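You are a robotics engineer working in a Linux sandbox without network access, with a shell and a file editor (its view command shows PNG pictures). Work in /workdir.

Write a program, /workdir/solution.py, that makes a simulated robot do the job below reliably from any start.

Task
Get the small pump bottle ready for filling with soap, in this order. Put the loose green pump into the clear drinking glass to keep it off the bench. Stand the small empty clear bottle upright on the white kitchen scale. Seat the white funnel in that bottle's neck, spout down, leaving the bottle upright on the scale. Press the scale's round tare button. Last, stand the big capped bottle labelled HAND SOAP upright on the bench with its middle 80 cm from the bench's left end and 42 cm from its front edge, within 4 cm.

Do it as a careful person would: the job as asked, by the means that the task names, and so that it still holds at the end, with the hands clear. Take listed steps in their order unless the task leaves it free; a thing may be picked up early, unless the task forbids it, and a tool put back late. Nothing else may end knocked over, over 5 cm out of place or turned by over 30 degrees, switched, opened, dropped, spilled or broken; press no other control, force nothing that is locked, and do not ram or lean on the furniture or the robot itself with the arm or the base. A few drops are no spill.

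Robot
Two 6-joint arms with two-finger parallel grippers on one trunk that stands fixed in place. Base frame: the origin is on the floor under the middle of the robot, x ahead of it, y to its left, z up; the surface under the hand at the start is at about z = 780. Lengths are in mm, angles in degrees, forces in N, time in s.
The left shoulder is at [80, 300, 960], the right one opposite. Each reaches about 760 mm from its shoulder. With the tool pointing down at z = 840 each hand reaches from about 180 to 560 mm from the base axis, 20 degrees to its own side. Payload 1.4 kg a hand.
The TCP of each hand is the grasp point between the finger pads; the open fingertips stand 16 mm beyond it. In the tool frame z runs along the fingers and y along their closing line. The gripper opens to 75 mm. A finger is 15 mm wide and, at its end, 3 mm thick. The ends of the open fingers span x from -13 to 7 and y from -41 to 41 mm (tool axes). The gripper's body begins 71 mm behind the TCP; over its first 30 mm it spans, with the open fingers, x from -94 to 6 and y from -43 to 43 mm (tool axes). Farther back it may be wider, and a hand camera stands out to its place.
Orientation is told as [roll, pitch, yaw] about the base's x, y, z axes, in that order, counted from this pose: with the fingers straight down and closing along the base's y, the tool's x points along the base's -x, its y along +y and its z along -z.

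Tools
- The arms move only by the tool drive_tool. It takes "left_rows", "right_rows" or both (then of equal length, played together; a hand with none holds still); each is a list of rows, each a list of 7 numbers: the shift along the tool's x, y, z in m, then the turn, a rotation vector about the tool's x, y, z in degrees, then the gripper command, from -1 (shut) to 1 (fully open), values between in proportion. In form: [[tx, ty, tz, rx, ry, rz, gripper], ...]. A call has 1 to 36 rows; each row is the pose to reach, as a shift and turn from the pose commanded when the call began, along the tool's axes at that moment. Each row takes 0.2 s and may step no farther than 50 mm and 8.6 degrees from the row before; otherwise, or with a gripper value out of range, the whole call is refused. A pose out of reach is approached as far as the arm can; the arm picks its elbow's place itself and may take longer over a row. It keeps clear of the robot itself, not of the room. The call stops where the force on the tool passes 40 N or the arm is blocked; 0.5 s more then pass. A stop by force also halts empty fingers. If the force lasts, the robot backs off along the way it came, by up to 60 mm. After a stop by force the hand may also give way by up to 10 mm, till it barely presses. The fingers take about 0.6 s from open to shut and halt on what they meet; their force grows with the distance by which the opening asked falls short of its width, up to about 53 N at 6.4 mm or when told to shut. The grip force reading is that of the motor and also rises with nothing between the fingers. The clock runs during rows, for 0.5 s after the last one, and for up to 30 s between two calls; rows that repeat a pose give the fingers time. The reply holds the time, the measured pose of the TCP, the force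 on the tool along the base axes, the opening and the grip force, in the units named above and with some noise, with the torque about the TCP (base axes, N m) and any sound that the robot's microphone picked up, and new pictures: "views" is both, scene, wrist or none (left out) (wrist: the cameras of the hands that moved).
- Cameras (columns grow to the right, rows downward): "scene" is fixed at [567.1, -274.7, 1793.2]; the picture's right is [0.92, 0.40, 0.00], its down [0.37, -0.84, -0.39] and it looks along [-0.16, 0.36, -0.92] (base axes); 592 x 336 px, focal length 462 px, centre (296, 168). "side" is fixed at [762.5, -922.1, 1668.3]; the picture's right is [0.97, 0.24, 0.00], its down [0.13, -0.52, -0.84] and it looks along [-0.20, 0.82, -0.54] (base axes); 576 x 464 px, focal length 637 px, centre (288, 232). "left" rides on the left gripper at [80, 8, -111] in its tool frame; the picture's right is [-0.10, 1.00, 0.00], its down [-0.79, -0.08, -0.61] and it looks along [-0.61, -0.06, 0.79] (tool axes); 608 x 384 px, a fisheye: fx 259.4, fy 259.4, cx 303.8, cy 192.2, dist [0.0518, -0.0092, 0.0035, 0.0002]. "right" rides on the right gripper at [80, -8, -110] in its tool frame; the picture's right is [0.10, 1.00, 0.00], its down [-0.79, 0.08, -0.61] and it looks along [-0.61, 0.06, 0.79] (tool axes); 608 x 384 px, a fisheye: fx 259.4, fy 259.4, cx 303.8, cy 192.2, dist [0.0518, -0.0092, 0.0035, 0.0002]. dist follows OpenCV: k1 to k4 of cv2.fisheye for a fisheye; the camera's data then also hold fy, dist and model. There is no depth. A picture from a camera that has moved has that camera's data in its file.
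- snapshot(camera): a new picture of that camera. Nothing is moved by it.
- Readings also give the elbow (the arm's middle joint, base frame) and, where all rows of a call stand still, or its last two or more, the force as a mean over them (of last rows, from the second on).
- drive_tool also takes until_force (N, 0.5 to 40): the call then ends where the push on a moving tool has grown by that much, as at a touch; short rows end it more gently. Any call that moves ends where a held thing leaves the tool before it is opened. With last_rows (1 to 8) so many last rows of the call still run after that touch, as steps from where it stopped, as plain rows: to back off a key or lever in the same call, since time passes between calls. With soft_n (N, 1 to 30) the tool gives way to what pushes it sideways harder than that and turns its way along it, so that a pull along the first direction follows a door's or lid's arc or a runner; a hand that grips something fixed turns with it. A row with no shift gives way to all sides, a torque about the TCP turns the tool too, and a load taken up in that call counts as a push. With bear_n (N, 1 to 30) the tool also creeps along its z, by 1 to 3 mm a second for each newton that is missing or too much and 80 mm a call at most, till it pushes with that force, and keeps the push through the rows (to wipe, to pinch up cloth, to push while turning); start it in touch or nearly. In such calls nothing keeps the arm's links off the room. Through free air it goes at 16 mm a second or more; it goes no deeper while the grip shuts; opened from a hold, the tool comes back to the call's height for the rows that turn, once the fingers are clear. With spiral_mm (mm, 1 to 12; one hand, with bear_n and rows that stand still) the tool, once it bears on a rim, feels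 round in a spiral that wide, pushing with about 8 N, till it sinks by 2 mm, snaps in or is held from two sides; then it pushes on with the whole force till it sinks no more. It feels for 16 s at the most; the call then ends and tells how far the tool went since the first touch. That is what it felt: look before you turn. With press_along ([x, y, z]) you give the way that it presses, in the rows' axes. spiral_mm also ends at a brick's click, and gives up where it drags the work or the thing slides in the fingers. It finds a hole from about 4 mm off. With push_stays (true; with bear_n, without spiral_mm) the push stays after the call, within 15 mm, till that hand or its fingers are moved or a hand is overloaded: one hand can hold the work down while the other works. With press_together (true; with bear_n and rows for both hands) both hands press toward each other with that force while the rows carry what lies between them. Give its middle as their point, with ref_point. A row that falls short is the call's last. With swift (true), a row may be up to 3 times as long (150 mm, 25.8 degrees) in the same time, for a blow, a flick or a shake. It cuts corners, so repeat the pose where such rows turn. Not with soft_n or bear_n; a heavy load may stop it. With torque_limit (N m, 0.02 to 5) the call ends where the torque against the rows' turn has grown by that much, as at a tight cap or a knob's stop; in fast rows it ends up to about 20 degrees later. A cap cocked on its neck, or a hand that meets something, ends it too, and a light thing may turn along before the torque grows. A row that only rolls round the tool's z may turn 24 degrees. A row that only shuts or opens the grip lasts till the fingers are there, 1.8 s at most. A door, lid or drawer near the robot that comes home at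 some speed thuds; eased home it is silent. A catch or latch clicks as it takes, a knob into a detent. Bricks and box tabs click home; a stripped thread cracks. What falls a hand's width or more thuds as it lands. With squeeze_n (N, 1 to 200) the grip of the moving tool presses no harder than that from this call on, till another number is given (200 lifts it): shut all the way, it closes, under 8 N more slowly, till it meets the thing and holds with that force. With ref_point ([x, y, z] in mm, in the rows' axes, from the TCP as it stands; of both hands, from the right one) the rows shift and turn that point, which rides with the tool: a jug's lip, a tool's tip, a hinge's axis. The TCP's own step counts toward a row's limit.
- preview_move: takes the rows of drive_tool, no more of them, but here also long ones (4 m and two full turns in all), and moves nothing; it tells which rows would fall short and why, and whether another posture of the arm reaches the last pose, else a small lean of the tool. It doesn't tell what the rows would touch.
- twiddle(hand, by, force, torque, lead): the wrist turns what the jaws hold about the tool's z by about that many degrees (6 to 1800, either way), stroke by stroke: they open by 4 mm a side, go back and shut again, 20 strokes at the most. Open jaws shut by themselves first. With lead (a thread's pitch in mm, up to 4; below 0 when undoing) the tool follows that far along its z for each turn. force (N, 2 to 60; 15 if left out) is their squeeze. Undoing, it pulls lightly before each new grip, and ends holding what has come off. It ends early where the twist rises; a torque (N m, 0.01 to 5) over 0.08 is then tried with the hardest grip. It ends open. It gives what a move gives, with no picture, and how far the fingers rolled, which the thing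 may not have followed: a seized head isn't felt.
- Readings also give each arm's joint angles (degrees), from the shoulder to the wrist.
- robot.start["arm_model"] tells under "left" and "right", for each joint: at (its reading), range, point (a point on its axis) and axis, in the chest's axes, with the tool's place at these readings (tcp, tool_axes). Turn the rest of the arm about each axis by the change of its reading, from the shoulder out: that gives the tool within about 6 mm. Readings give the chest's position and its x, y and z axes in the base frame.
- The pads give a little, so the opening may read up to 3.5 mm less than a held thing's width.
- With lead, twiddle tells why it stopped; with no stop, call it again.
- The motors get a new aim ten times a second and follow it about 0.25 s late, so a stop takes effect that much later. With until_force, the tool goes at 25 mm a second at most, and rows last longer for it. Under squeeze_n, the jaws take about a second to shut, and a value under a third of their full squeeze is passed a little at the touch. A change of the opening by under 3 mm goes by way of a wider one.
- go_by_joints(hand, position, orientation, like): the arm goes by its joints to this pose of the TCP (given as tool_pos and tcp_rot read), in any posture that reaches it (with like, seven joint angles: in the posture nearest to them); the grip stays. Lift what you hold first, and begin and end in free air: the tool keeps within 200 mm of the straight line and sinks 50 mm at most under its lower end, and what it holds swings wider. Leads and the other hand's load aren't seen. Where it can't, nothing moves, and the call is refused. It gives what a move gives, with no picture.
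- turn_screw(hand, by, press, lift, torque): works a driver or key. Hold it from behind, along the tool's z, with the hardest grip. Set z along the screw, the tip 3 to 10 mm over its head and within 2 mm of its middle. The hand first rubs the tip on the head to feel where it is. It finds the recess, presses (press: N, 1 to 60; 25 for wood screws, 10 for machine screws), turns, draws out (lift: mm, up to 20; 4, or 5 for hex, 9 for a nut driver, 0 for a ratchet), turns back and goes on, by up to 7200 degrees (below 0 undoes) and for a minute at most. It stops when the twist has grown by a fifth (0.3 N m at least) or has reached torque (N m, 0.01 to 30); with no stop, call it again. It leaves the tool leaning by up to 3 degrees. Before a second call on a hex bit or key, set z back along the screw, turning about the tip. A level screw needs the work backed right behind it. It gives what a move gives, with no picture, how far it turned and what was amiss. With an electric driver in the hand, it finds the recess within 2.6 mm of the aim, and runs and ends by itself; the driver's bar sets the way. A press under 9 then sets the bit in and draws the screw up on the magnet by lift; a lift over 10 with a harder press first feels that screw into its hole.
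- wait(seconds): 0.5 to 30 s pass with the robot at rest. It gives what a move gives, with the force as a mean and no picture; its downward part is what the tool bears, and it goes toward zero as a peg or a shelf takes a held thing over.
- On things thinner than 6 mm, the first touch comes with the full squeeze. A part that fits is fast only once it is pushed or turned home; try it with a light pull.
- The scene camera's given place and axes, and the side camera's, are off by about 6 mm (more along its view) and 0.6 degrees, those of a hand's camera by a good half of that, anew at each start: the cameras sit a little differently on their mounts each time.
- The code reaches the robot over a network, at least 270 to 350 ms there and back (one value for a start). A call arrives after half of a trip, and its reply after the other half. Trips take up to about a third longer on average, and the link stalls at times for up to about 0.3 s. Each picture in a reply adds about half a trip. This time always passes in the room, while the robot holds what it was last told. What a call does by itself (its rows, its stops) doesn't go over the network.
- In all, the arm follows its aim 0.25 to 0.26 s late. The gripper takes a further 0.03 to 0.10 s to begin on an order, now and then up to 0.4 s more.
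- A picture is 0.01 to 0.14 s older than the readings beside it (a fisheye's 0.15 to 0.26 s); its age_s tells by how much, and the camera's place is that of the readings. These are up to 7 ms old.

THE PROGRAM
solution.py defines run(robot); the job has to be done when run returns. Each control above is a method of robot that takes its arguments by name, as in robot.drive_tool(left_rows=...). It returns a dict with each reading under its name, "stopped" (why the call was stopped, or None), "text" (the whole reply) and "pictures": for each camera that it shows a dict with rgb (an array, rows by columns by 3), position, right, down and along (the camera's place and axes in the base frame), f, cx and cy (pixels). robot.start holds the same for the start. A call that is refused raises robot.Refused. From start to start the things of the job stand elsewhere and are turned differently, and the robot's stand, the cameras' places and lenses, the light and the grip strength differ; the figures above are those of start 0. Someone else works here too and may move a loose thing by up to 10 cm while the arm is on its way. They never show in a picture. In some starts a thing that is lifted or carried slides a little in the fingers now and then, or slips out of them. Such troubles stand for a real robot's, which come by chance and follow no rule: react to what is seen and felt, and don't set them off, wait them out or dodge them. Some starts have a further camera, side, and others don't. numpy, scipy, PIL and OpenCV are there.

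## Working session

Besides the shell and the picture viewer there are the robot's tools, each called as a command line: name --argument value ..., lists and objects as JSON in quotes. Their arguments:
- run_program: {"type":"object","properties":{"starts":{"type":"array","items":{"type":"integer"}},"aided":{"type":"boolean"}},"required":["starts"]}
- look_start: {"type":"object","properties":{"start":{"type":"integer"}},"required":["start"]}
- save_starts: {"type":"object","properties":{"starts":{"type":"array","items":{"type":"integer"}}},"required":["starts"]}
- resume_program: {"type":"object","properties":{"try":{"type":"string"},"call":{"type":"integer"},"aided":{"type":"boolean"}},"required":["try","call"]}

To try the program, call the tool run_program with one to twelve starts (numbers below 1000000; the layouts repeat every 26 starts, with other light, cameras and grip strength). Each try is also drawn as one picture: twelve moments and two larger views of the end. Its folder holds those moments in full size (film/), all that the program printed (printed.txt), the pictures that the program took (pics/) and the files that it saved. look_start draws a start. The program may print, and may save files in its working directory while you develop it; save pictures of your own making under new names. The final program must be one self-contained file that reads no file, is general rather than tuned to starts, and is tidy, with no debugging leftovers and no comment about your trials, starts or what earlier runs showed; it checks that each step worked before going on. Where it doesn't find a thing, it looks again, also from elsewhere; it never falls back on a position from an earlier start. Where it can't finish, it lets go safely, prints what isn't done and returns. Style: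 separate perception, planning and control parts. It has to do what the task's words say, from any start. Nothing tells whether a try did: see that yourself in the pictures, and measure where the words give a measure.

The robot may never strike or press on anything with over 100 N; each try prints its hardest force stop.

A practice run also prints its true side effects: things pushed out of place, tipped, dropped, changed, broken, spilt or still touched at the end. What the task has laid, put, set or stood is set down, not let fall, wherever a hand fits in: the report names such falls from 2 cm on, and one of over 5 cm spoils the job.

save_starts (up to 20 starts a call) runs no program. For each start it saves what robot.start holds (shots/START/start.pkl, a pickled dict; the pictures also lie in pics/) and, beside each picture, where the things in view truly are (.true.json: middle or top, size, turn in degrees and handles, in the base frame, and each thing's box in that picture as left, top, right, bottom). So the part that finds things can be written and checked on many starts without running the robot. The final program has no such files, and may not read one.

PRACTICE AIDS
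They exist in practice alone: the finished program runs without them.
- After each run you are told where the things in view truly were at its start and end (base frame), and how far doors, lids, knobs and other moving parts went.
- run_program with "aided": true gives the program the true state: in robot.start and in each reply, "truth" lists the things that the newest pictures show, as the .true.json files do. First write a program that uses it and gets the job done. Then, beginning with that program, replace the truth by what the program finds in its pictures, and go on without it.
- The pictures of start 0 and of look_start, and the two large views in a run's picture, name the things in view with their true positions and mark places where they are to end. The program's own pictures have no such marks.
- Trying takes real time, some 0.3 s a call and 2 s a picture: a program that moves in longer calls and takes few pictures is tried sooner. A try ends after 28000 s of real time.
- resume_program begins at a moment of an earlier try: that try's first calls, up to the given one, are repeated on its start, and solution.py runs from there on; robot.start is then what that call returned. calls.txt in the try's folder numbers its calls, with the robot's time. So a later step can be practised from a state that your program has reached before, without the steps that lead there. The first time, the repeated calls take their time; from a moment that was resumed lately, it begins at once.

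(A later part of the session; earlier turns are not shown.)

```bash
cd /workdir; cat src/h_job.py
```

```text
# ======================================================================================
# The job
# ======================================================================================


class Scout:
    """Takes pictures, from wherever it needs to, and keeps the world up to date with them."""

    SURE, LOST = 0.58, 0.28

    def __init__(self, robot, world, planner, pilot):
        self.robot, self.world, self.planner, self.pilot = robot, world, planner, pilot
        self.tracker = Tracker(world)
        self.fixed_cameras = [camera for camera in ("scene", "side") if camera in robot.start["pictures"]]
        self.overview, self.usual_support, self.last_seen_in = None, {}, {}
        self.lost, self.missed = {}, set()

    def picture(self, camera):
        return self.tracker.prepare(camera, self.robot.snapshot(camera=camera)["pictures"][camera])

    def view(self, point, distance, swing=0.0, hands=HANDS):
        """A picture of a point from a hand's camera, or None if no hand can get one."""
        plan = self.planner.view(point, distance, swing, hands)
        if plan:
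            self.pilot.go(plan.hand, plan.tool)
        return plan and self.picture(plan.hand)

    def second_camera(self, hand, point):
        """A camera that watches a point where a hand works: the other hand's, if it can get there."""
        plan = self.planner.view(point, 280, 0, [OTHER[hand]], best_tilt=50)
        if plan:
            self.pilot.go(plan.hand, plan.tool)
        return plan.hand if plan else "scene"

    @staticmethod
    def convincing(name):
        """The support in a hand's picture from which a thing counts as found."""
        return 0.42 if name == "bottle" else 0.52

    # ---- the first look round

    def clear_view(self):
        """Takes both hands straight up from where they start, and out of the way."""
        for hand in HANDS:
            self.tracker.prepare(hand, self.robot.start["pictures"][hand])
        for hand in HANDS:
            path = self.planner.line(hand, raised(self.world.tool(hand), 150))
            self.pilot.arms[hand].follow(Leg(path + list(spaced(path[-1], self.planner.parked(hand), 4)), 40))

    def survey(self):
        """Finds the bench and the things, and learns how the arms and cameras truly stand."""
        world = self.world
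        self.pilot.park(*HANDS)
        world.things.clear()
        self.overview = self.picture("scene")
        self.find_front()
        finder, ahead = Finder(world, self.overview), world.position("front", 280 * X)
        for name, looks in LOOKS.items():
            for _, pose in finder.find(name, looks[:1], ahead, 600)[:1]:
                world.rest(name, pose, 30)
                finder.rule_out([name])
        self.take_overview()
        supports = [self.align(hand) for hand in HANDS[::-1]]
        self.find_end()
        for name in LOOKS:
            if max(support.get(name, 0) for support in supports) < self.convincing(name):
                self.locate(name, world.pose(name) if name in world.things else shift(ahead), 600)
        self.review()

    def find_front(self):
        """Finds the bench's front edge."""
        ahead = np.array([300.0, 0.0, BENCH_HEIGHT])
        pictures = itertools.chain([self.overview], map(self.picture, self.fixed_cameras[1:]),
                                   (self.view(ahead, 400, 0, [hand]) for hand in HANDS))
        for picture in filter(None, pictures):
            for score, pose in Finder(self.world, picture).find_front()[:1]:
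                if score > 0.3:
                    self.world.rest("front", pose, 30)
                    self.tracker.observe(picture, ["front"], near=True)
                    return
        raise Trouble("the bench's front edge was not found")

    def find_end(self):
        """Finds the bench's left end by looking along its front edge."""
        world = self.world
        abreast = place(inverse(world.pose("front")), world.chains["left"].base)[1]
        pictures = (self.view(world.position("front", (100, abreast + further, 0)), 450, 0, ["left"])
                    for further in (350, 550, 150, 750))
        for picture in filter(None, itertools.chain(pictures, [self.overview])):
            self.tracker.observe(picture)
            for score, pose in Finder(world, picture).find_end()[:1]:
                if score > 0.5:
                    world.rest("end", pose, 30)
                    self.tracker.observe(picture, ["end"], near=True)
                    return
        raise Trouble("the bench's left end was not found")

    def align(self, hand):
        """Learns how an arm truly stands from what its camera sees of the known things."""
        world = self.world
        middle = np.mean([world.position(name) for name in ("scale", "scale", "pump", "front") if name in world.things], axis=0)
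        for distance, swing in ((400, 0), (450, 30), (350, -30), (500, 0)):
            if picture := self.view(middle, distance, swing, [hand]):
                before = copy.deepcopy(world.belief)
                support = self.tracker.observe(picture)
                if sum(value for value in support.values() if value > 0.5) > 1.8:
                    return support
                world.belief = before
        raise Trouble(f"the {hand} hand's camera does not show the things")

    # ---- keeping track

    def lose(self, name):
        """Notes that a thing is no longer where it was known to be, but may be anywhere around."""
        if name in self.world.things:
            self.lost[name] = self.world.pose(name)
            self.world.clutter.mark(self.world.middle(name), 140, BENCH_HEIGHT + BOTTLE_TOP)
            del self.world.things[name]

    def take_overview(self):
        """Notes how well each thing shows in the overview, and what else stands on the bench."""
        self.usual_support = self.tracker.observe(self.overview, near=True)
        self.last_seen_in.update({name: self.overview for name, support in self.usual_support.items() if support > 0.35})
        finder = Finder(self.world, self.overview)
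        finder.rule_out(self.world.things)
        finder.map_clutter()

    def review(self):
        """Looks over the bench with the arms out of the way, and finds again what has moved."""
        self.pilot.park(*HANDS)
        self.overview = self.picture("scene")
        support = self.tracker.observe(self.overview)
        for name in LOOKS:
            if support.get(name, 1) < 0.7 * self.usual_support.get(name, 0.6):
                self.lose(name)
        self.take_overview()
        for name in sorted(LOOKS, key=lambda name: name not in BASES.values()):
            if name in self.lost:
                self.locate(name, self.lost[name], 300)
                del self.lost[name]
                self.take_overview()

    def sources(self, near):
        """Pictures to seek a thing in, each taken only once the earlier ones have not helped."""
        yield self.overview
        for camera in self.fixed_cameras[1:]:
            self.pilot.park(*HANDS)
            yield self.picture(camera)
        for offset, swing in ((0 * X, 0), (130 * Y, 40), (-130 * Y, -40), (130 * X, 0), (-130 * X, 0)):
            if picture := self.view(near + offset, 350, swing):
                self.tracker.observe(picture)
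                yield picture

    def guesses(self, name, picture, looks, near, within):
        """The poses, with their scores, that a picture suggests for a thing; a lying one also end for end."""
        earlier = self.last_seen_in.get(name) if picture is self.overview else None
        finder = Finder(self.world, self.tracker.unexplained(picture, name), earlier)
        finder.rule_out(set(self.world.things) - {"scale", name})
        found = finder.find(name, looks, near, within)[:5]
        for score, pose in found[:3]:
            if lean(pose) > 20:
                middle = place(pose, SHAPES[name].middle())
                found.append((0.9 * score, shift(middle) @ turn(180 * Z) @ shift(-middle) @ pose))
        return found

    def locate(self, name, last, within):
        """Finds a thing afresh: each guess from one picture is checked in another, from close by."""
        world, middle = self.world, SHAPES[name].middle()
        near, viewed = world.grounded(place(last, middle)), []
        world.things.pop(name, None)
        for source in self.sources(near):
            guesses = self.guesses(name, source, LOOKS[name], near, within)
            guesses.insert(1, (0.1, last))
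            for _, pose in guesses[:4]:
                point = place(pose, middle)
                repeats = sum(length(point - other) < 40 for other in viewed)
                viewed.append(point)
                picture = repeats < 3 and self.view(point, 280, (0, 45, -45)[repeats])
                if picture and self.choose(name, picture, guesses + [(0.1, seat) for seat in self.planner.seats(name)], point):
                    return
        raise Trouble(f"the {name} was not found")

    def choose(self, name, picture, guesses, point):
        """Takes the guess around a point that a hand's picture bears out best, if that is convincing."""
        self.tracker.observe(picture)
        picture = self.tracker.unexplained(picture, name)
        trials = [(*self.tracker.try_out(picture, name, pose, 6), score) for score, pose in guesses
                  if length(place(pose, SHAPES[name].middle()) - point) < 120]
        support, pose, _ = max(trials, key=lambda trial: trial[0] + 0.3 * trial[2])
        if support > self.convincing(name):
            self.world.rest(name, pose, 6)
            self.tracker.observe(picture, [name], near=True)
        return name in self.world.things

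    def expect(self, cameras, *names):
        """Looks, expecting these things where they are thought to be; tells how well each thing in view is seen."""
        held = self.world.held(cameras[0])
        if held:
            self.world.doubt(held, [1.5, 0.3, 1.5, 1.5, 2, 1.5])
        sights = {}
        for picture in [self.picture(camera) for camera in cameras]:
            for name, support in self.tracker.observe(picture).items():
                if self.tracker.shown[name] > 0.3 and name in LOOKS:
                    sights.setdefault(name, {})[picture] = support
        if held in sights:
            self.seek_in_hand(held, list(sights[held]))
        supports = {name: max(sight.values()) for name, sight in sights.items()}
        for name in filter(sights.get, names):
            picture = max(sights[name], key=sights[name].get)
            if supports[name] < self.SURE and self.seek_nearby(name, supports[name], picture) < self.LOST:
                self.lose(name)
                raise Trouble(f"the {name} is not where it was")
        return supports

    def watch(self, hand, name):
        """Looks at a thing on the way to it; if another one does not show, that is once a reason to stop."""
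        for other, support in self.expect([hand], name).items():
            if other != name and support < self.LOST and (name, other) not in self.missed:
                self.missed.add((name, other))
                raise Trouble(f"the {other} may have moved")

    def seek_in_hand(self, name, pictures):
        """Follows a held thing if it has clearly slid in the fingers: more of its outline must then lie on edges."""
        world = self.world
        share, count = self.tracker.on_edges(pictures, name)
        for (slide, swing), order in itertools.product(((5, 5), (10, 12)), itertools.permutations(pictures)):
            before = copy.deepcopy(world.belief)
            world.doubt(name, [slide, 0.5, slide, swing / 2, swing, swing / 2])
            for picture in order:
                self.tracker.observe(picture, [name])
            new_share, new_count = self.tracker.on_edges(pictures, name)
            if new_share > share + 0.1 and new_count > 1.1 * count:
                share, count = new_share, new_count
            else:
                world.belief = before

    def seek_nearby(self, name, support, picture):
        """Follows a resting thing if it clearly shows somewhere close by; tells how well it is seen."""
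        world, pose = self.world, self.world.pose(name)
        looks = [look for look in LOOKS[name] if abs(lean(look.rest) - lean(pose)) < 15]
        picture = self.tracker.unexplained(picture, name)
        for _, guess in self.guesses(name, picture, looks, world.middle(name), 100)[:3]:
            better, pose = self.tracker.try_out(picture, name, guess, 6)
            if better > max(support + 0.2, self.SURE):
                world.rest(name, pose, 10)
                support = self.tracker.observe(picture, [name], near=True).get(name, 0)
        return support


class Handler:
    """Picks things up, sets them down and presses the button, checking each by sight and by feel."""

    SQUEEZE = {"pump": 30, "bottle": 15, "funnel": 12, "soap": 200}
    WEIGHTS = {"pump": 0.15, "bottle": 0.1, "funnel": 0.1, "soap": 4.5}
    LIFT = 24.0

    def __init__(self, world, planner, pilot, scout):
        self.world, self.planner, self.pilot, self.scout = world, planner, pilot, scout

    def bring(self, name):
        """Takes a thing to where it belongs or, if it lies awkwardly, to a better place to take it from."""
        grasp, aside = self.planner.grasp(name), None
        if not grasp:
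            grasp, aside = self.planner.relay(name) or (None, None)
        if grasp:
            self.pick(name, grasp)
            self.put_down(name, grasp.hand, aside)
        else:
            self.tow(name)

    def tow(self, name):
        """Draws a thing nearer that no hand can take where it lies."""
        pinch = self.planner.pinch(name)
        if not pinch:
            raise Trouble(f"no hand can take the {name} where it is")
        hand, arm = pinch.hand, self.pilot.arms[pinch.hand]
        self.approach(name, pinch, TOW_OPENING)
        self.scout.lose(name)
        try:
            arm.grip(0, self.SQUEEZE[name])
            self.pilot.move(hand, self.planner.towed(hand, self.world.tool(hand)), 8)
        finally:
            arm.grip(TOW_OPENING)
            self.pilot.move(hand, backed(self.world.tool(hand), HOVER / 2))

    def approach(self, name, grasp, opening):
        """Brings the open fingers round a thing in steps, each aimed by a new look."""
        world, hand = self.world, grasp.hand
        self.pilot.arms[hand].opening = opening
        distances = [120, HOVER, 35, 0]
        if self.planner.strain(hand, [backed(grasp.tool, distances[0])], opening, name) > 4:
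            del distances[0]
        self.pilot.go(hand, backed(grasp.tool, distances[0]))
        for distance in distances[1:] + [0]:
            world.doubt(name, [1, 1, 0, 0, 0, 1])
            self.scout.watch(hand, name)
            tool = backed(self.planner.adjusted(name, grasp), distance)
            if length(place(tool, distance * Z) - grasp.tool[:3, 3]) > 20:
                raise Trouble(f"the {name} has moved")
            if length((tool - world.tool(hand))[:3, 3] * (1, 1, 0.5)) > 2:
                self.pilot.move(hand, tool, within=np.inf if distance > 50 else 2.5 if distance else 1.5)
        if length((tool - world.tool(hand))[:3, 3]) > 9:
            raise Trouble(f"the fingers did not get to the {name}")

    def pick(self, name, grasp):
        world, hand, arm = self.world, grasp.hand, self.pilot.arms[grasp.hand]
        self.approach(name, grasp, OPENINGS[name])
        arm.grip(0, self.SQUEEZE[name])
        if not grasp.hold.widths[0] < world.opening[hand] < grasp.hold.widths[1]:
            arm.grip(OPENINGS[name])
            self.pilot.move(hand, backed(world.tool(hand), HOVER))
            self.scout.lose(name)
            raise Trouble(f"the fingers did not close well on the {name}")
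        tool = world.tool(hand)
        off_centre = place(inverse(tool), self.planner.adjusted(name, grasp)[:3, 3])[1]
        world.put(name, shift(-off_centre * tool[:3, 1]) @ world.pose(name), [1, 1, 1, 2, 1, 2], hand)
        self.scout.usual_support.pop(name, None)
        self.check_hold([hand])

    def is_heavy(self, name):
        return self.WEIGHTS[name] > 1

    def has_slipped(self, hand):
        return self.world.opening[hand] < 5 or "left the tool" in self.pilot.arms[hand].reply["text"]

    def check_hold(self, cameras, *others):
        """Feels and looks whether the first camera's hand still holds its thing, and how."""
        if self.has_slipped(cameras[0]):
            raise Trouble(f"the {self.world.held(cameras[0])} is not in the fingers")
        return self.scout.expect(cameras, *others)

    def put_down(self, name, hand, aside=None):
        """Lifts the held thing and sets it down where it belongs, or at a rest aside."""
        world, planner, lift = self.world, self.planner, self.LIFT
        heavy = self.is_heavy(name)
        for slant_allowed in (4, 5, 6, 7, 8, 10):
            if lift > 0 and not heavy:
                self.pilot.move(hand, raised(world.tool(hand), lift), load=self.WEIGHTS[name])
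                self.check_hold([hand])
            self.pilot.park(OTHER[hand])
            plan = aside or planner.release(name, hand, world.grip(name))
            if not plan:
                raise Trouble(f"the {name} cannot be set down as it is held")
            descent = Descent(planner, name, plan.thing, for_good=not aside)
            if (self.heave if heavy else self.lower)(hand, descent, slant_allowed):
                return self.let_go(hand, [] if aside else planner.seats(name))
            lift = descent.top - descent.miss()[2]
        raise Trouble(f"the {name} could not be brought to its place")

    def heave(self, hand, descent, slant_allowed):
        """Takes a heavy thing to its rest without a halt; tells whether it is seen to be there."""
        stage = descent.stages[-1]
        self.pilot.heave(hand, descent.tool(stage.height), descent.top, self.WEIGHTS[descent.name])
        self.check_hold([hand])
        miss = descent.miss()
        return length(miss[:2]) < stage.allowed and miss[2] < 3 + slant_allowed and descent.slant() < slant_allowed

    def lower(self, hand, descent, slant_allowed):
        """Carries the held thing over its rest and lowers it in stages; tells whether it got there."""
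        cameras = [hand]
        if length(descent.miss()[:2]) > descent.stages[0].allowed or descent.slant() > slant_allowed:
            self.pilot.go(hand, descent.tool(descent.top))
        in_view = self.check_hold(cameras)
        if "bottle" in descent.bases or not set(descent.bases) <= set(in_view):
            foot = self.world.position(descent.name, SHAPES[descent.name].foot())
            cameras.append(self.scout.second_camera(hand, foot))
        if descent.bases:
            self.check_hold(cameras, *descent.bases)
        return descent.slant() < slant_allowed and all(self.reach(cameras, descent, stage) for stage in descent.stages)

    def reach(self, cameras, descent, stage):
        """Brings the held thing to a stage of its descent; tells whether it is seen to be there."""
        hand, first, last = cameras[0], stage is descent.stages[0], stage is descent.stages[-1]
        if stage.in_neck:
            self.pilot.dip(hand, descent.miss()[2] - stage.height)
            self.check_hold(cameras, *descent.bases)
            return length(descent.miss()[:2]) < stage.allowed and descent.miss()[2] < FUNNEL_DEPTH - 3
        for repeat in range(4):
            if last:
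                self.pilot.move(hand, descent.tool(stage.height - 3 * repeat), 4, load=0)
            elif repeat or not first:
                self.pilot.move(hand, descent.tool(stage.height), 6, stage.allowed if stage.allowed < 3 else np.inf)
            if repeat or not first:
                self.check_hold(cameras, *descent.bases)
            miss = descent.miss()
            if length(miss[:2]) < stage.allowed + repeat / 3 and (miss[2] < 7 or not last):
                return True
            if length(miss[:2]) > stage.allowed + (20 if first else 6):
                break
        return False

    def let_go(self, hand, seats):
        """Opens the fingers and draws them back; the thing settles into the nearest of the seats, if any."""
        world, name = self.world, self.world.held(hand)
        pose = world.pose(name)
        self.pilot.arms[hand].grip(OPENINGS[name])
        if seats:
            pose = min(seats, key=lambda seat: length(as_six(inverse(pose) @ seat)))
        elif lean(pose) < 20:
            pose[:3, 3] = world.grounded(pose[:3, 3])
        world.rest(name, pose, 4)
        self.scout.expect([hand])
        self.pilot.move(hand, backed(world.tool(hand), HOVER))
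        world.doubt(name, [2, 2, 0, 0, 0, 2])
        self.scout.expect([hand])

    def tare(self):
        """Presses the tare button, a little further at a time, till it clicks."""
        plan = self.planner.press()
        if not plan:
            raise Trouble("no hand can get at the tare button")
        world, hand, arm = self.world, plan.hand, self.pilot.arms[plan.hand]
        button = world.position("scale", BUTTON)
        arm.opening = 0
        self.pilot.go(hand, raised(plan.tool, 50))
        for height in (20, 7):
            self.scout.expect([hand], "scale")
            drift = world.position("scale", BUTTON) - button
            if length(drift) > 20:
                raise Trouble("the scale has moved")
            tool = shift(drift) @ plan.tool
            self.pilot.move(hand, raised(tool, height), within=1.5)
        for depth in range(2, 27, 4):
            self.pilot.move(hand, raised(tool, -depth), 3)
            if clicked := "click" in arm.reply["text"]:
                self.pilot.move(hand, raised(tool, -depth - 7), 3)
                break
        self.pilot.move(hand, raised(tool, 50))
        if not clicked:
            raise Trouble("the tare button did not click")

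    def recover(self, hand):
        """Frees a hand after trouble: what it still holds is set down, and it rises clear."""
        world, arm = self.world, self.pilot.arms[hand]
        if (name := world.held(hand)) and not self.is_heavy(name) and not self.has_slipped(hand):
            with contextlib.suppress(Trouble):
                if aside := self.planner.aside(name, hand, world.grip(name)):
                    self.pilot.rise(hand)
                    self.put_down(name, hand, aside)
        if name := world.held(hand):
            room = self.planner.room_below(hand)
            self.scout.lose(name)
            if world.opening[hand] > 3 and "left the tool" not in arm.reply["text"]:
                with contextlib.suppress(Trouble):
                    self.pilot.move(hand, raised(world.tool(hand), -room), 5, load=0)
                arm.grip(OPENINGS[name])
            arm.grip(float(np.clip(world.opening[hand], 0, FULL_OPENING)))
        if not self.planner.is_parked(hand):
            arm.load = 0.0
            self.pilot.rise(hand)


class Job:
    """Takes the steps in their order, each till it is seen to hold."""

    STEPS = {"pump": "put the pump into the glass", "bottle": "stand the clear bottle on the scale",
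             "funnel": "seat the funnel in the bottle", "tare": "press the tare button",
             "soap": "stand the soap bottle at its place"}
    ATTEMPTS = 9

    def __init__(self, robot):
        self.world = World(robot.start)
        self.planner = Planner(self.world)
        self.pilot = Pilot(robot, self.world, self.planner)
        self.scout = Scout(robot, self.world, self.planner, self.pilot)
        self.handler = Handler(self.world, self.planner, self.pilot, self.scout)
        self.taken = set()

    def holds(self, step):
        """Whether a step was taken and its result is still there."""
        if step not in self.taken or step == "tare":
            return step in self.taken
        if not {step, BASES.get(step, step)} <= set(self.world.things):
            return False
        pose = self.world.pose(step)
        off = place(pose, -60 * Z * (step == "pump")) - self.planner.goal(step)
        sideways, (low, high), slant = {"pump": (30, (25, 75), 60), "bottle": (45, (-6, 6), 10),
                                        "funnel": (12, (-12, 12), 22), "soap": (26, (-6, 6), 10)}[step]
        return length(off[:2]) < sideways and low < off[2] < high and lean(pose) < slant

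    def undone(self):
        return [step for step in self.STEPS if not self.holds(step)]

    def attempt(self, step):
        self.taken -= {"tare", "soap"} if step != "soap" else {"soap"}
        if step == "tare":
            self.handler.tare()
        else:
            self.handler.bring(step)
        self.taken.add(step)

    def guarded(self, action, *arguments):
        """Does something; after trouble it frees the hands. Tells whether all went well."""
        try:
            action(*arguments)
        except Trouble as trouble:
            print("Trouble:", trouble)
            for hand in HANDS:
                with contextlib.suppress(Trouble):
                    self.handler.recover(hand)
            return False
        return True

    def run(self):
        attempts = dict.fromkeys(self.STEPS, 0)
        informed = self.guarded(self.scout.clear_view) and any(self.guarded(self.scout.survey) for _ in range(2))
        while informed and (steps := self.undone()) and attempts[steps[0]] < self.ATTEMPTS:
            attempts[steps[0]] += 1
            self.guarded(self.attempt, steps[0])
            informed = any(self.guarded(self.scout.review) for _ in range(2))
        self.guarded(self.pilot.park, *HANDS)
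        for step in self.undone():
            print("Not done:", self.STEPS[step])


def run(robot):
    Job(robot).run()
```

```bash
cd /workdir; cat src/a_geometry.py src/b_robot.py src/g_control.py
```

```text
"""Gets the small pump bottle ready for filling with soap.

The parts, in order: geometry, the robot's build, the things' shapes, perception, planning,
control and the job. Lengths are in mm and angles in degrees; poses are 4 x 4 matrices.
"""
import contextlib
import copy
import itertools
from dataclasses import dataclass, field

import cv2
import numpy as np
from scipy import ndimage
from scipy.spatial import cKDTree
from scipy.spatial.transform import Rotation

# ======================================================================================
# Geometry
# ======================================================================================

X, Y, Z = np.eye(3)
BENCH_HEIGHT = 780.0


def turn(vector):
    """The pose that turns by a rotation vector."""
    pose = np.eye(4)
    pose[:3, :3] = cv2.Rodrigues(np.radians(vector))[0]
    return pose


def shift(vector):
    pose = np.eye(4)
    pose[:3, 3] = vector
    return pose


def nudge(six):
    """The pose of a shift (first three numbers) and a rotation vector (last three)."""
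    pose = turn(six[3:])
    pose[:3, 3] = six[:3]
    return pose


def as_six(pose):
    """The inverse of nudge."""
    return np.r_[pose[:3, 3], Rotation.from_matrix(pose[:3, :3]).as_rotvec(degrees=True)]


def inverse(pose):
    result = np.eye(4)
    result[:3, :3] = pose[:3, :3].T
    result[:3, 3] = -pose[:3, 3] @ pose[:3, :3]
    return result


def place(pose, points):
    return np.asarray(points) @ pose[:3, :3].T + pose[:3, 3]


def length(vectors):
    return np.linalg.norm(vectors, axis=-1)


def unit(vectors):
    return vectors / (length(vectors)[..., None] + 1e-12)


def wrapped(angle, period=360.0):
    return (angle + period / 2) % period - period / 2


def bearing(vector):
    return np.degrees(np.arctan2(vector[1], vector[0]))


def lean(pose):
    """The angle between a pose's z axis and the vertical."""
    return np.degrees(np.arccos(np.clip(pose[2, 2], -1, 1)))


def raised(pose, height):
    return shift(height * Z) @ pose


def backed(tool, distance):
    return tool @ shift(-distance * Z)


def straight(first, last, step=12.0):
    """Poses along a straight line that turn evenly from the first to the last."""
    change = as_six(inverse(first) @ last)
    count = int(max(length(change[:3]), 3 * length(change[3:])) / step) + 1
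    return [first @ nudge(change * share) for share in np.linspace(0, 1, count + 1)[1:]]


def pointing(heading, tilt):
    """The tool's turn with its fingers tilted from straight down toward a heading."""
    return turn(heading * Z) @ turn((180 - tilt) * Y)


def aimed(point, ahead, closing):
    """The tool pose at a point with its fingers along ahead, closing as nearly as they can along closing."""
    across = unit(np.cross(closing, ahead))
    pose = shift(point)
    pose[:3, :3] = np.c_[across, np.cross(ahead, across), ahead]
    return pose


def circle(count):
    angles = np.linspace(0, 2 * np.pi, count, endpoint=False)
    return np.c_[np.cos(angles), np.sin(angles), np.zeros(count)]


def spaced(first, last, step):
    """Evenly spaced values or points from first to last, no more than step apart."""
    span = np.linalg.norm(np.subtract(last, first))
    return np.linspace(first, last, int(np.ceil(span / step)) + 1)


def lattice(xs, ys, zs):
    return np.stack(np.meshgrid(xs, ys, zs, indexing="ij"), axis=-1).reshape(-1, 3)


def box_surface(low, high, step):
    points = lattice(*(spaced(a, b, step) for a, b in zip(low, high)))
    return points[((points == low) | (points == high)).any(axis=1)]
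# ======================================================================================
# The robot's build
# ======================================================================================

HANDS = ("left", "right")
OTHER = {"left": "right", "right": "left"}
FULL_OPENING = 75.0
FINGER_TIP = 16.0


class Chain:
    """One arm's kinematics. The angles are swing, shoulder, elbow, wrist pitch, yaw and roll."""

    AXES = np.array([Z, Y, Y, Y, X, Z])
    SHOULDER, UPPER_ARM, FOREARM, WRIST = 20.0, 264.0, 252.2, 74.0
    TOOL = np.array([44.0, 0.0, 166.5])
    LOW = np.array([-140.0, -80.0, 14.0, -74.0, -88.0, -118.0])
    HIGH = np.array([140.0, 118.0, 161.0, 101.7, 88.0, 118.0])

    def __init__(self, start, hand):
        x, y, _ = start["arm_model"][hand]["point"][0]
        self.base = np.add(start["chest position"], (x, y, 0.0))
        self.steps = [self.base, self.SHOULDER * X, self.UPPER_ARM * Z, self.FOREARM * Z,
                      self.WRIST * Z, 0 * Z]

    def links(self, angles):
        """The poses of the six links and, last, of the tool."""
        poses = [np.eye(4)]
        for step, axis, angle in zip(self.steps, self.AXES, angles):
            joint = turn(angle * axis)
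            joint[:3, 3] = step
            poses.append(poses[-1] @ joint)
        return poses[1:] + [poses[-1] @ shift(self.TOOL)]

    def tool(self, angles):
        return self.links(angles)[-1]

    def solve(self, pose):
        """The elbow-up angles for a tool pose; beyond reach the elbow comes out straight."""
        wrist = place(pose, -self.TOOL) - self.base
        swing = bearing(wrist)
        axes = turn(-swing * Z) @ pose
        pitch = np.arctan2(axes[0, 2], axes[2, 2]) % (2 * np.pi)
        yaw = -np.arcsin(np.clip(axes[1, 2], -1, 1))
        roll = np.arctan2(axes[1, 0], axes[1, 1])
        out = length(wrist[:2]) - self.SHOULDER - self.WRIST * np.sin(pitch)
        up = wrist[2] - self.WRIST * np.cos(pitch)
        upper, fore = self.UPPER_ARM, self.FOREARM
        elbow = np.arccos(np.clip((out**2 + up**2 - upper**2 - fore**2) / (2 * upper * fore), -1, 1))
        shoulder = np.arctan2(out, up) - np.arctan2(fore * np.sin(elbow), upper + fore * np.cos(elbow))
        return np.r_[swing, np.degrees([shoulder, elbow, pitch - shoulder - elbow, yaw, roll])]

    def levers(self, angles, point=(0, 0, 0)):
        """How far a point of the tool goes for each degree of each joint: one column a joint."""
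        links = self.links(angles)
        return np.radians([np.cross(link[:3, :3] @ axis, place(links[-1], point) - link[:3, 3])
                           for link, axis in zip(links, self.AXES)]).T

    @staticmethod
    def burdens(angles):
        """How heavily the arm's own weight bears on each joint, in arbitrary units."""
        moments = np.sin(np.radians(np.cumsum(angles[1:4]))) * (2.0, 1.0, 0.5)
        return np.r_[0, np.cumsum(moments[::-1])[::-1], 0, 0]

    def slack(self, angles):
        """How far the tightest joint is from its end."""
        return np.minimum(angles - self.LOW, self.HIGH - angles).min()


def finger_surface():
    """Points on the +y finger of a shut gripper."""
    heights, backs, widths = np.array([(-71, -94, 24), (-55, -94, 24), (-48, -76, 23), (-38, -50, 19),
                                       (-15, -33, 9.5), (4, -19, 5.5), (16, -9, 3)]).T
    return np.vstack([lattice(spaced(np.interp(z, heights, backs), 7, 12),
                              (0, np.interp(z, heights, widths)), [z])
                      for z in np.union1d(heights, np.arange(-32, 16, 7))])


FINGER = finger_surface()
TOOL_LINK = 6
LINK_PIECES = [
    (1, box_surface((-35, -40, -35), (35, 40, 299), 30)),
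    (2, box_surface((-85, -45, -30), (32, 45, 80), 30)),
    (2, box_surface((-70, -34, 80), (0, 34, 190), 25)),
    (2, box_surface((-45, -36, 190), (32, 36, 284), 25)),
    (3, box_surface((-92, -36, -25), (32, 36, 106), 22)),
    (TOOL_LINK, np.vstack([31 * circle(12) + (-44, 0, z) for z in range(-160, -99, 20)])),
    (TOOL_LINK, box_surface((-94, -45, -101), (6, 45, -72), 15)),
]
CAMERA_PLACE = np.array([80.0, 0.0, -111.0])
CAMERA_PIECES = [
    (TOOL_LINK, box_surface((-15, -12, -135), (70, 12, -115), 20)),
    (TOOL_LINK, box_surface((70, -27, -141), (108, 27, -103), 19)),
]


def hand_pieces(hand, opening):
    """The fingers and the rack that shows between them, as point sets in the tool's frame."""
    finger = FINGER + opening / 2 * Y
    rack = box_surface((-5, -45, -72), (6, 32 - opening / 2, -63), 20)
    return [finger, finger * (1, -1, 1), rack * (1, 1 if hand == "right" else -1, 1)]
# ======================================================================================
# Control
# ======================================================================================


class Trouble(Exception):
    """Something did not work out."""


@dataclass
class Leg:
    """Joint angles to go along by about step mm a row, and the weight in N that is borne at their end."""
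    path: list
    step: float
    load: float = None
    least_rows: int = 0


class Arm:
    """Drives one arm along joint paths, leading its soft joints by what friction and load hold back."""

    FRICTION = np.array([0.2, 0.3, 0.18, 0.3, 0.33, 0.22])
    FRICTION_PER_BURDEN = np.array([0.0, 0.2, 0.23, 0.35, 0.0, 0.0])
    SAG = np.array([0.0, -0.09, -0.13, 0.08, 0.0, 0.0])
    GIVE_PER_NM = np.array([0.0, 0.72, 0.72, 5.7, 5.7, 5.7])
    TAKE_UP = 0.3
    ROWS_PER_CALL = 36

    def __init__(self, robot, world, hand):
        self.robot, self.world, self.hand, self.chain = robot, world, hand, world.chains[hand]
        self.commanded = self.chain.tool(world.angles[hand])
        self.opening, self.load, self.reply = FULL_OPENING, 0.0, robot.start

    def send(self, poses, **options):
        """Commands one row for each pose."""
        for first in range(0, len(poses), self.ROWS_PER_CALL):
            part = poses[first:first + self.ROWS_PER_CALL]
            rows = [np.r_[as_six(inverse(self.commanded) @ pose) / np.repeat((1000, 1), 3),
                          2 * self.opening / FULL_OPENING - 1].tolist() for pose in part]
            try:
                self.reply = self.robot.drive_tool(**{self.hand + "_rows": rows}, **options)
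            except self.robot.Refused as refusal:
                raise Trouble(f"a move was refused: {refusal}") from refusal
            self.world.read(self.reply)
            self.commanded = part[-1]
            if reason := self.reply["stopped"]:
                self.commanded, self.load = self.chain.tool(self.world.angles[self.hand]), 0.0
                raise Trouble(reason)

    def follow(self, *legs):
        """Goes along legs without a halt, and ends at rest."""
        angles, poses = self.world.angles[self.hand], [self.commanded]
        lead = self.chain.solve(self.commanded) - angles - self.load * self.lift_lead(angles)
        for leg in legs:
            load = self.load if leg.load is None else leg.load
            rows = self.paced(np.vstack([angles, *leg.path]), leg)
            for row, borne in zip(rows, np.linspace(self.load, load, len(rows) + 1)[1:]):
                friction = self.FRICTION + self.FRICTION_PER_BURDEN * abs(Chain.burdens(row))
                sliding = self.SAG + np.sign(row - angles) * friction
                lead = sliding + (lead - sliding) * np.exp(-abs(row - angles) / self.TAKE_UP)
                led = np.clip(row + lead + borne * self.lift_lead(row), Chain.LOW, Chain.HIGH)
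                poses += self.small_steps(poses[-1], self.chain.tool(led))
                angles = row
            self.load = load
        self.send(poses[1:] + poses[-1:])

    def paced(self, path, leg):
        """The joint angles of each row along a path, easing in and out."""
        tools = [self.chain.tool(angles) for angles in path]
        changes = np.array([as_six(inverse(a) @ b) for a, b in itertools.pairwise(tools)])
        travel = np.r_[0, np.cumsum(np.maximum(length(changes[:, :3]), 5.5 * length(changes[:, 3:])))]
        count = max(int(travel[-1] / leg.step) + 3, leg.least_rows)
        paces = np.minimum(3, np.minimum(np.arange(count), np.arange(count)[::-1]) + 1)
        marks = travel[-1] * np.cumsum(paces) / paces.sum()
        return np.stack([np.interp(marks, travel, column) for column in path.T], axis=1)

    @staticmethod
    def small_steps(first, last):
        change = as_six(inverse(first) @ last)
        count = int(max(length(change[:3]) / 48, length(change[3:]) / 8.2)) + 1
        return [first @ nudge(change * share) for share in np.linspace(0, 1, count + 1)[1:]]

    def lift_lead(self, angles):
        """The lead of the joints that bears one newton at the tool."""
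        return self.GIVE_PER_NM * np.degrees(self.chain.levers(angles)[2]) / 1000

    def resettle(self, wanted):
        """Corrects what is taken for the commanded pose if the free arm stands far off the wanted angles."""
        angles = self.world.angles[self.hand]
        miss = as_six(inverse(self.chain.tool(wanted)) @ self.chain.tool(angles))
        if length(miss[:3]) > 9 or length(miss[3:]) > 3:
            self.commanded = self.chain.tool(self.chain.solve(self.commanded) + angles - wanted)

    def grip(self, opening, squeeze=200):
        self.opening = opening
        self.send([self.commanded] * 2, squeeze_n=squeeze)


class Pilot:
    """Takes the hands along planned ways; a hand that is not needed is parked beside the robot."""

    def __init__(self, robot, world, planner):
        self.world, self.planner = world, planner
        self.arms = {hand: Arm(robot, world, hand) for hand in HANDS}
        self.last_out = None

    def travel(self, hand, angles):
        """Goes to joint angles by a route clear of everything."""
        path = self.planner.route(hand, self.world.angles[hand], angles)
        self.arms[hand].follow(Leg(path, 18 if self.world.held(hand) else 40))
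        self.arms[hand].resettle(angles)

    def park(self, *hands):
        for hand in sorted(hands, key=lambda hand: hand != self.last_out):
            if not self.planner.is_parked(hand):
                self.travel(hand, self.planner.parked(hand))

    def go(self, hand, tool):
        """Brings a hand out to a pose; the other one makes room unless it holds something."""
        if not self.world.held(OTHER[hand]):
            self.park(OTHER[hand])
        self.last_out = hand
        self.travel(hand, self.planner.posture(hand, tool))

    def move(self, hand, tool, step=10, within=np.inf, load=None):
        """Goes straight to a pose, and makes up for what it misses by more than the given distance."""
        self.arms[hand].follow(Leg(self.planner.line(hand, tool), step, load))
        tool = self.world.tool(hand, self.planner.posture(hand, tool))
        for _ in range(4):
            now = self.world.tool(hand)
            if not within < length((tool - now)[:3, 3] * (1, 1, 0.5)) < 12:
                break
            change = as_six(inverse(now) @ tool) * np.repeat((1, 0.25), 3)
            self.arms[hand].follow(Leg(self.planner.line(hand, now @ nudge(change)), step))

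    def dip(self, hand, depth):
        """Lowers a held thing a little; it sways less than in a straight move, in which joints offset each other."""
        self.arms[hand].follow(Leg([self.planner.dipped(hand, depth)], 6))

    def heave(self, hand, tool, lift, weight):
        """Lifts, carries and lowers a heavy thing in one go: an arm that halts under it counts as blocked."""
        planner, over = self.planner, raised(tool, lift)
        up = planner.line(hand, raised(self.world.tool(hand), lift))
        across = planner.route(hand, up[-1], planner.posture(hand, over))
        self.arms[hand].follow(Leg(up, 40, weight, 9), Leg(across, 40, weight, 15),
                               Leg(planner.line(hand, tool, over), 40, 0.0, 11))

    def rise(self, hand):
        """Lifts the hand straight up, till it and what it holds are higher than the things of the job."""
        tool = self.world.tool(hand)
        lowest = place(tool, np.vstack([FINGER, CAMERA_PIECES[-1][1]]))[:, 2].min()
        if held := self.world.held(hand):
            lowest = min(lowest, self.world.position(held, SHAPES[held].foot())[2])
        if lowest < SAFE_HEIGHT:
            self.move(hand, raised(tool, SAFE_HEIGHT + 10 - lowest), 20)
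```

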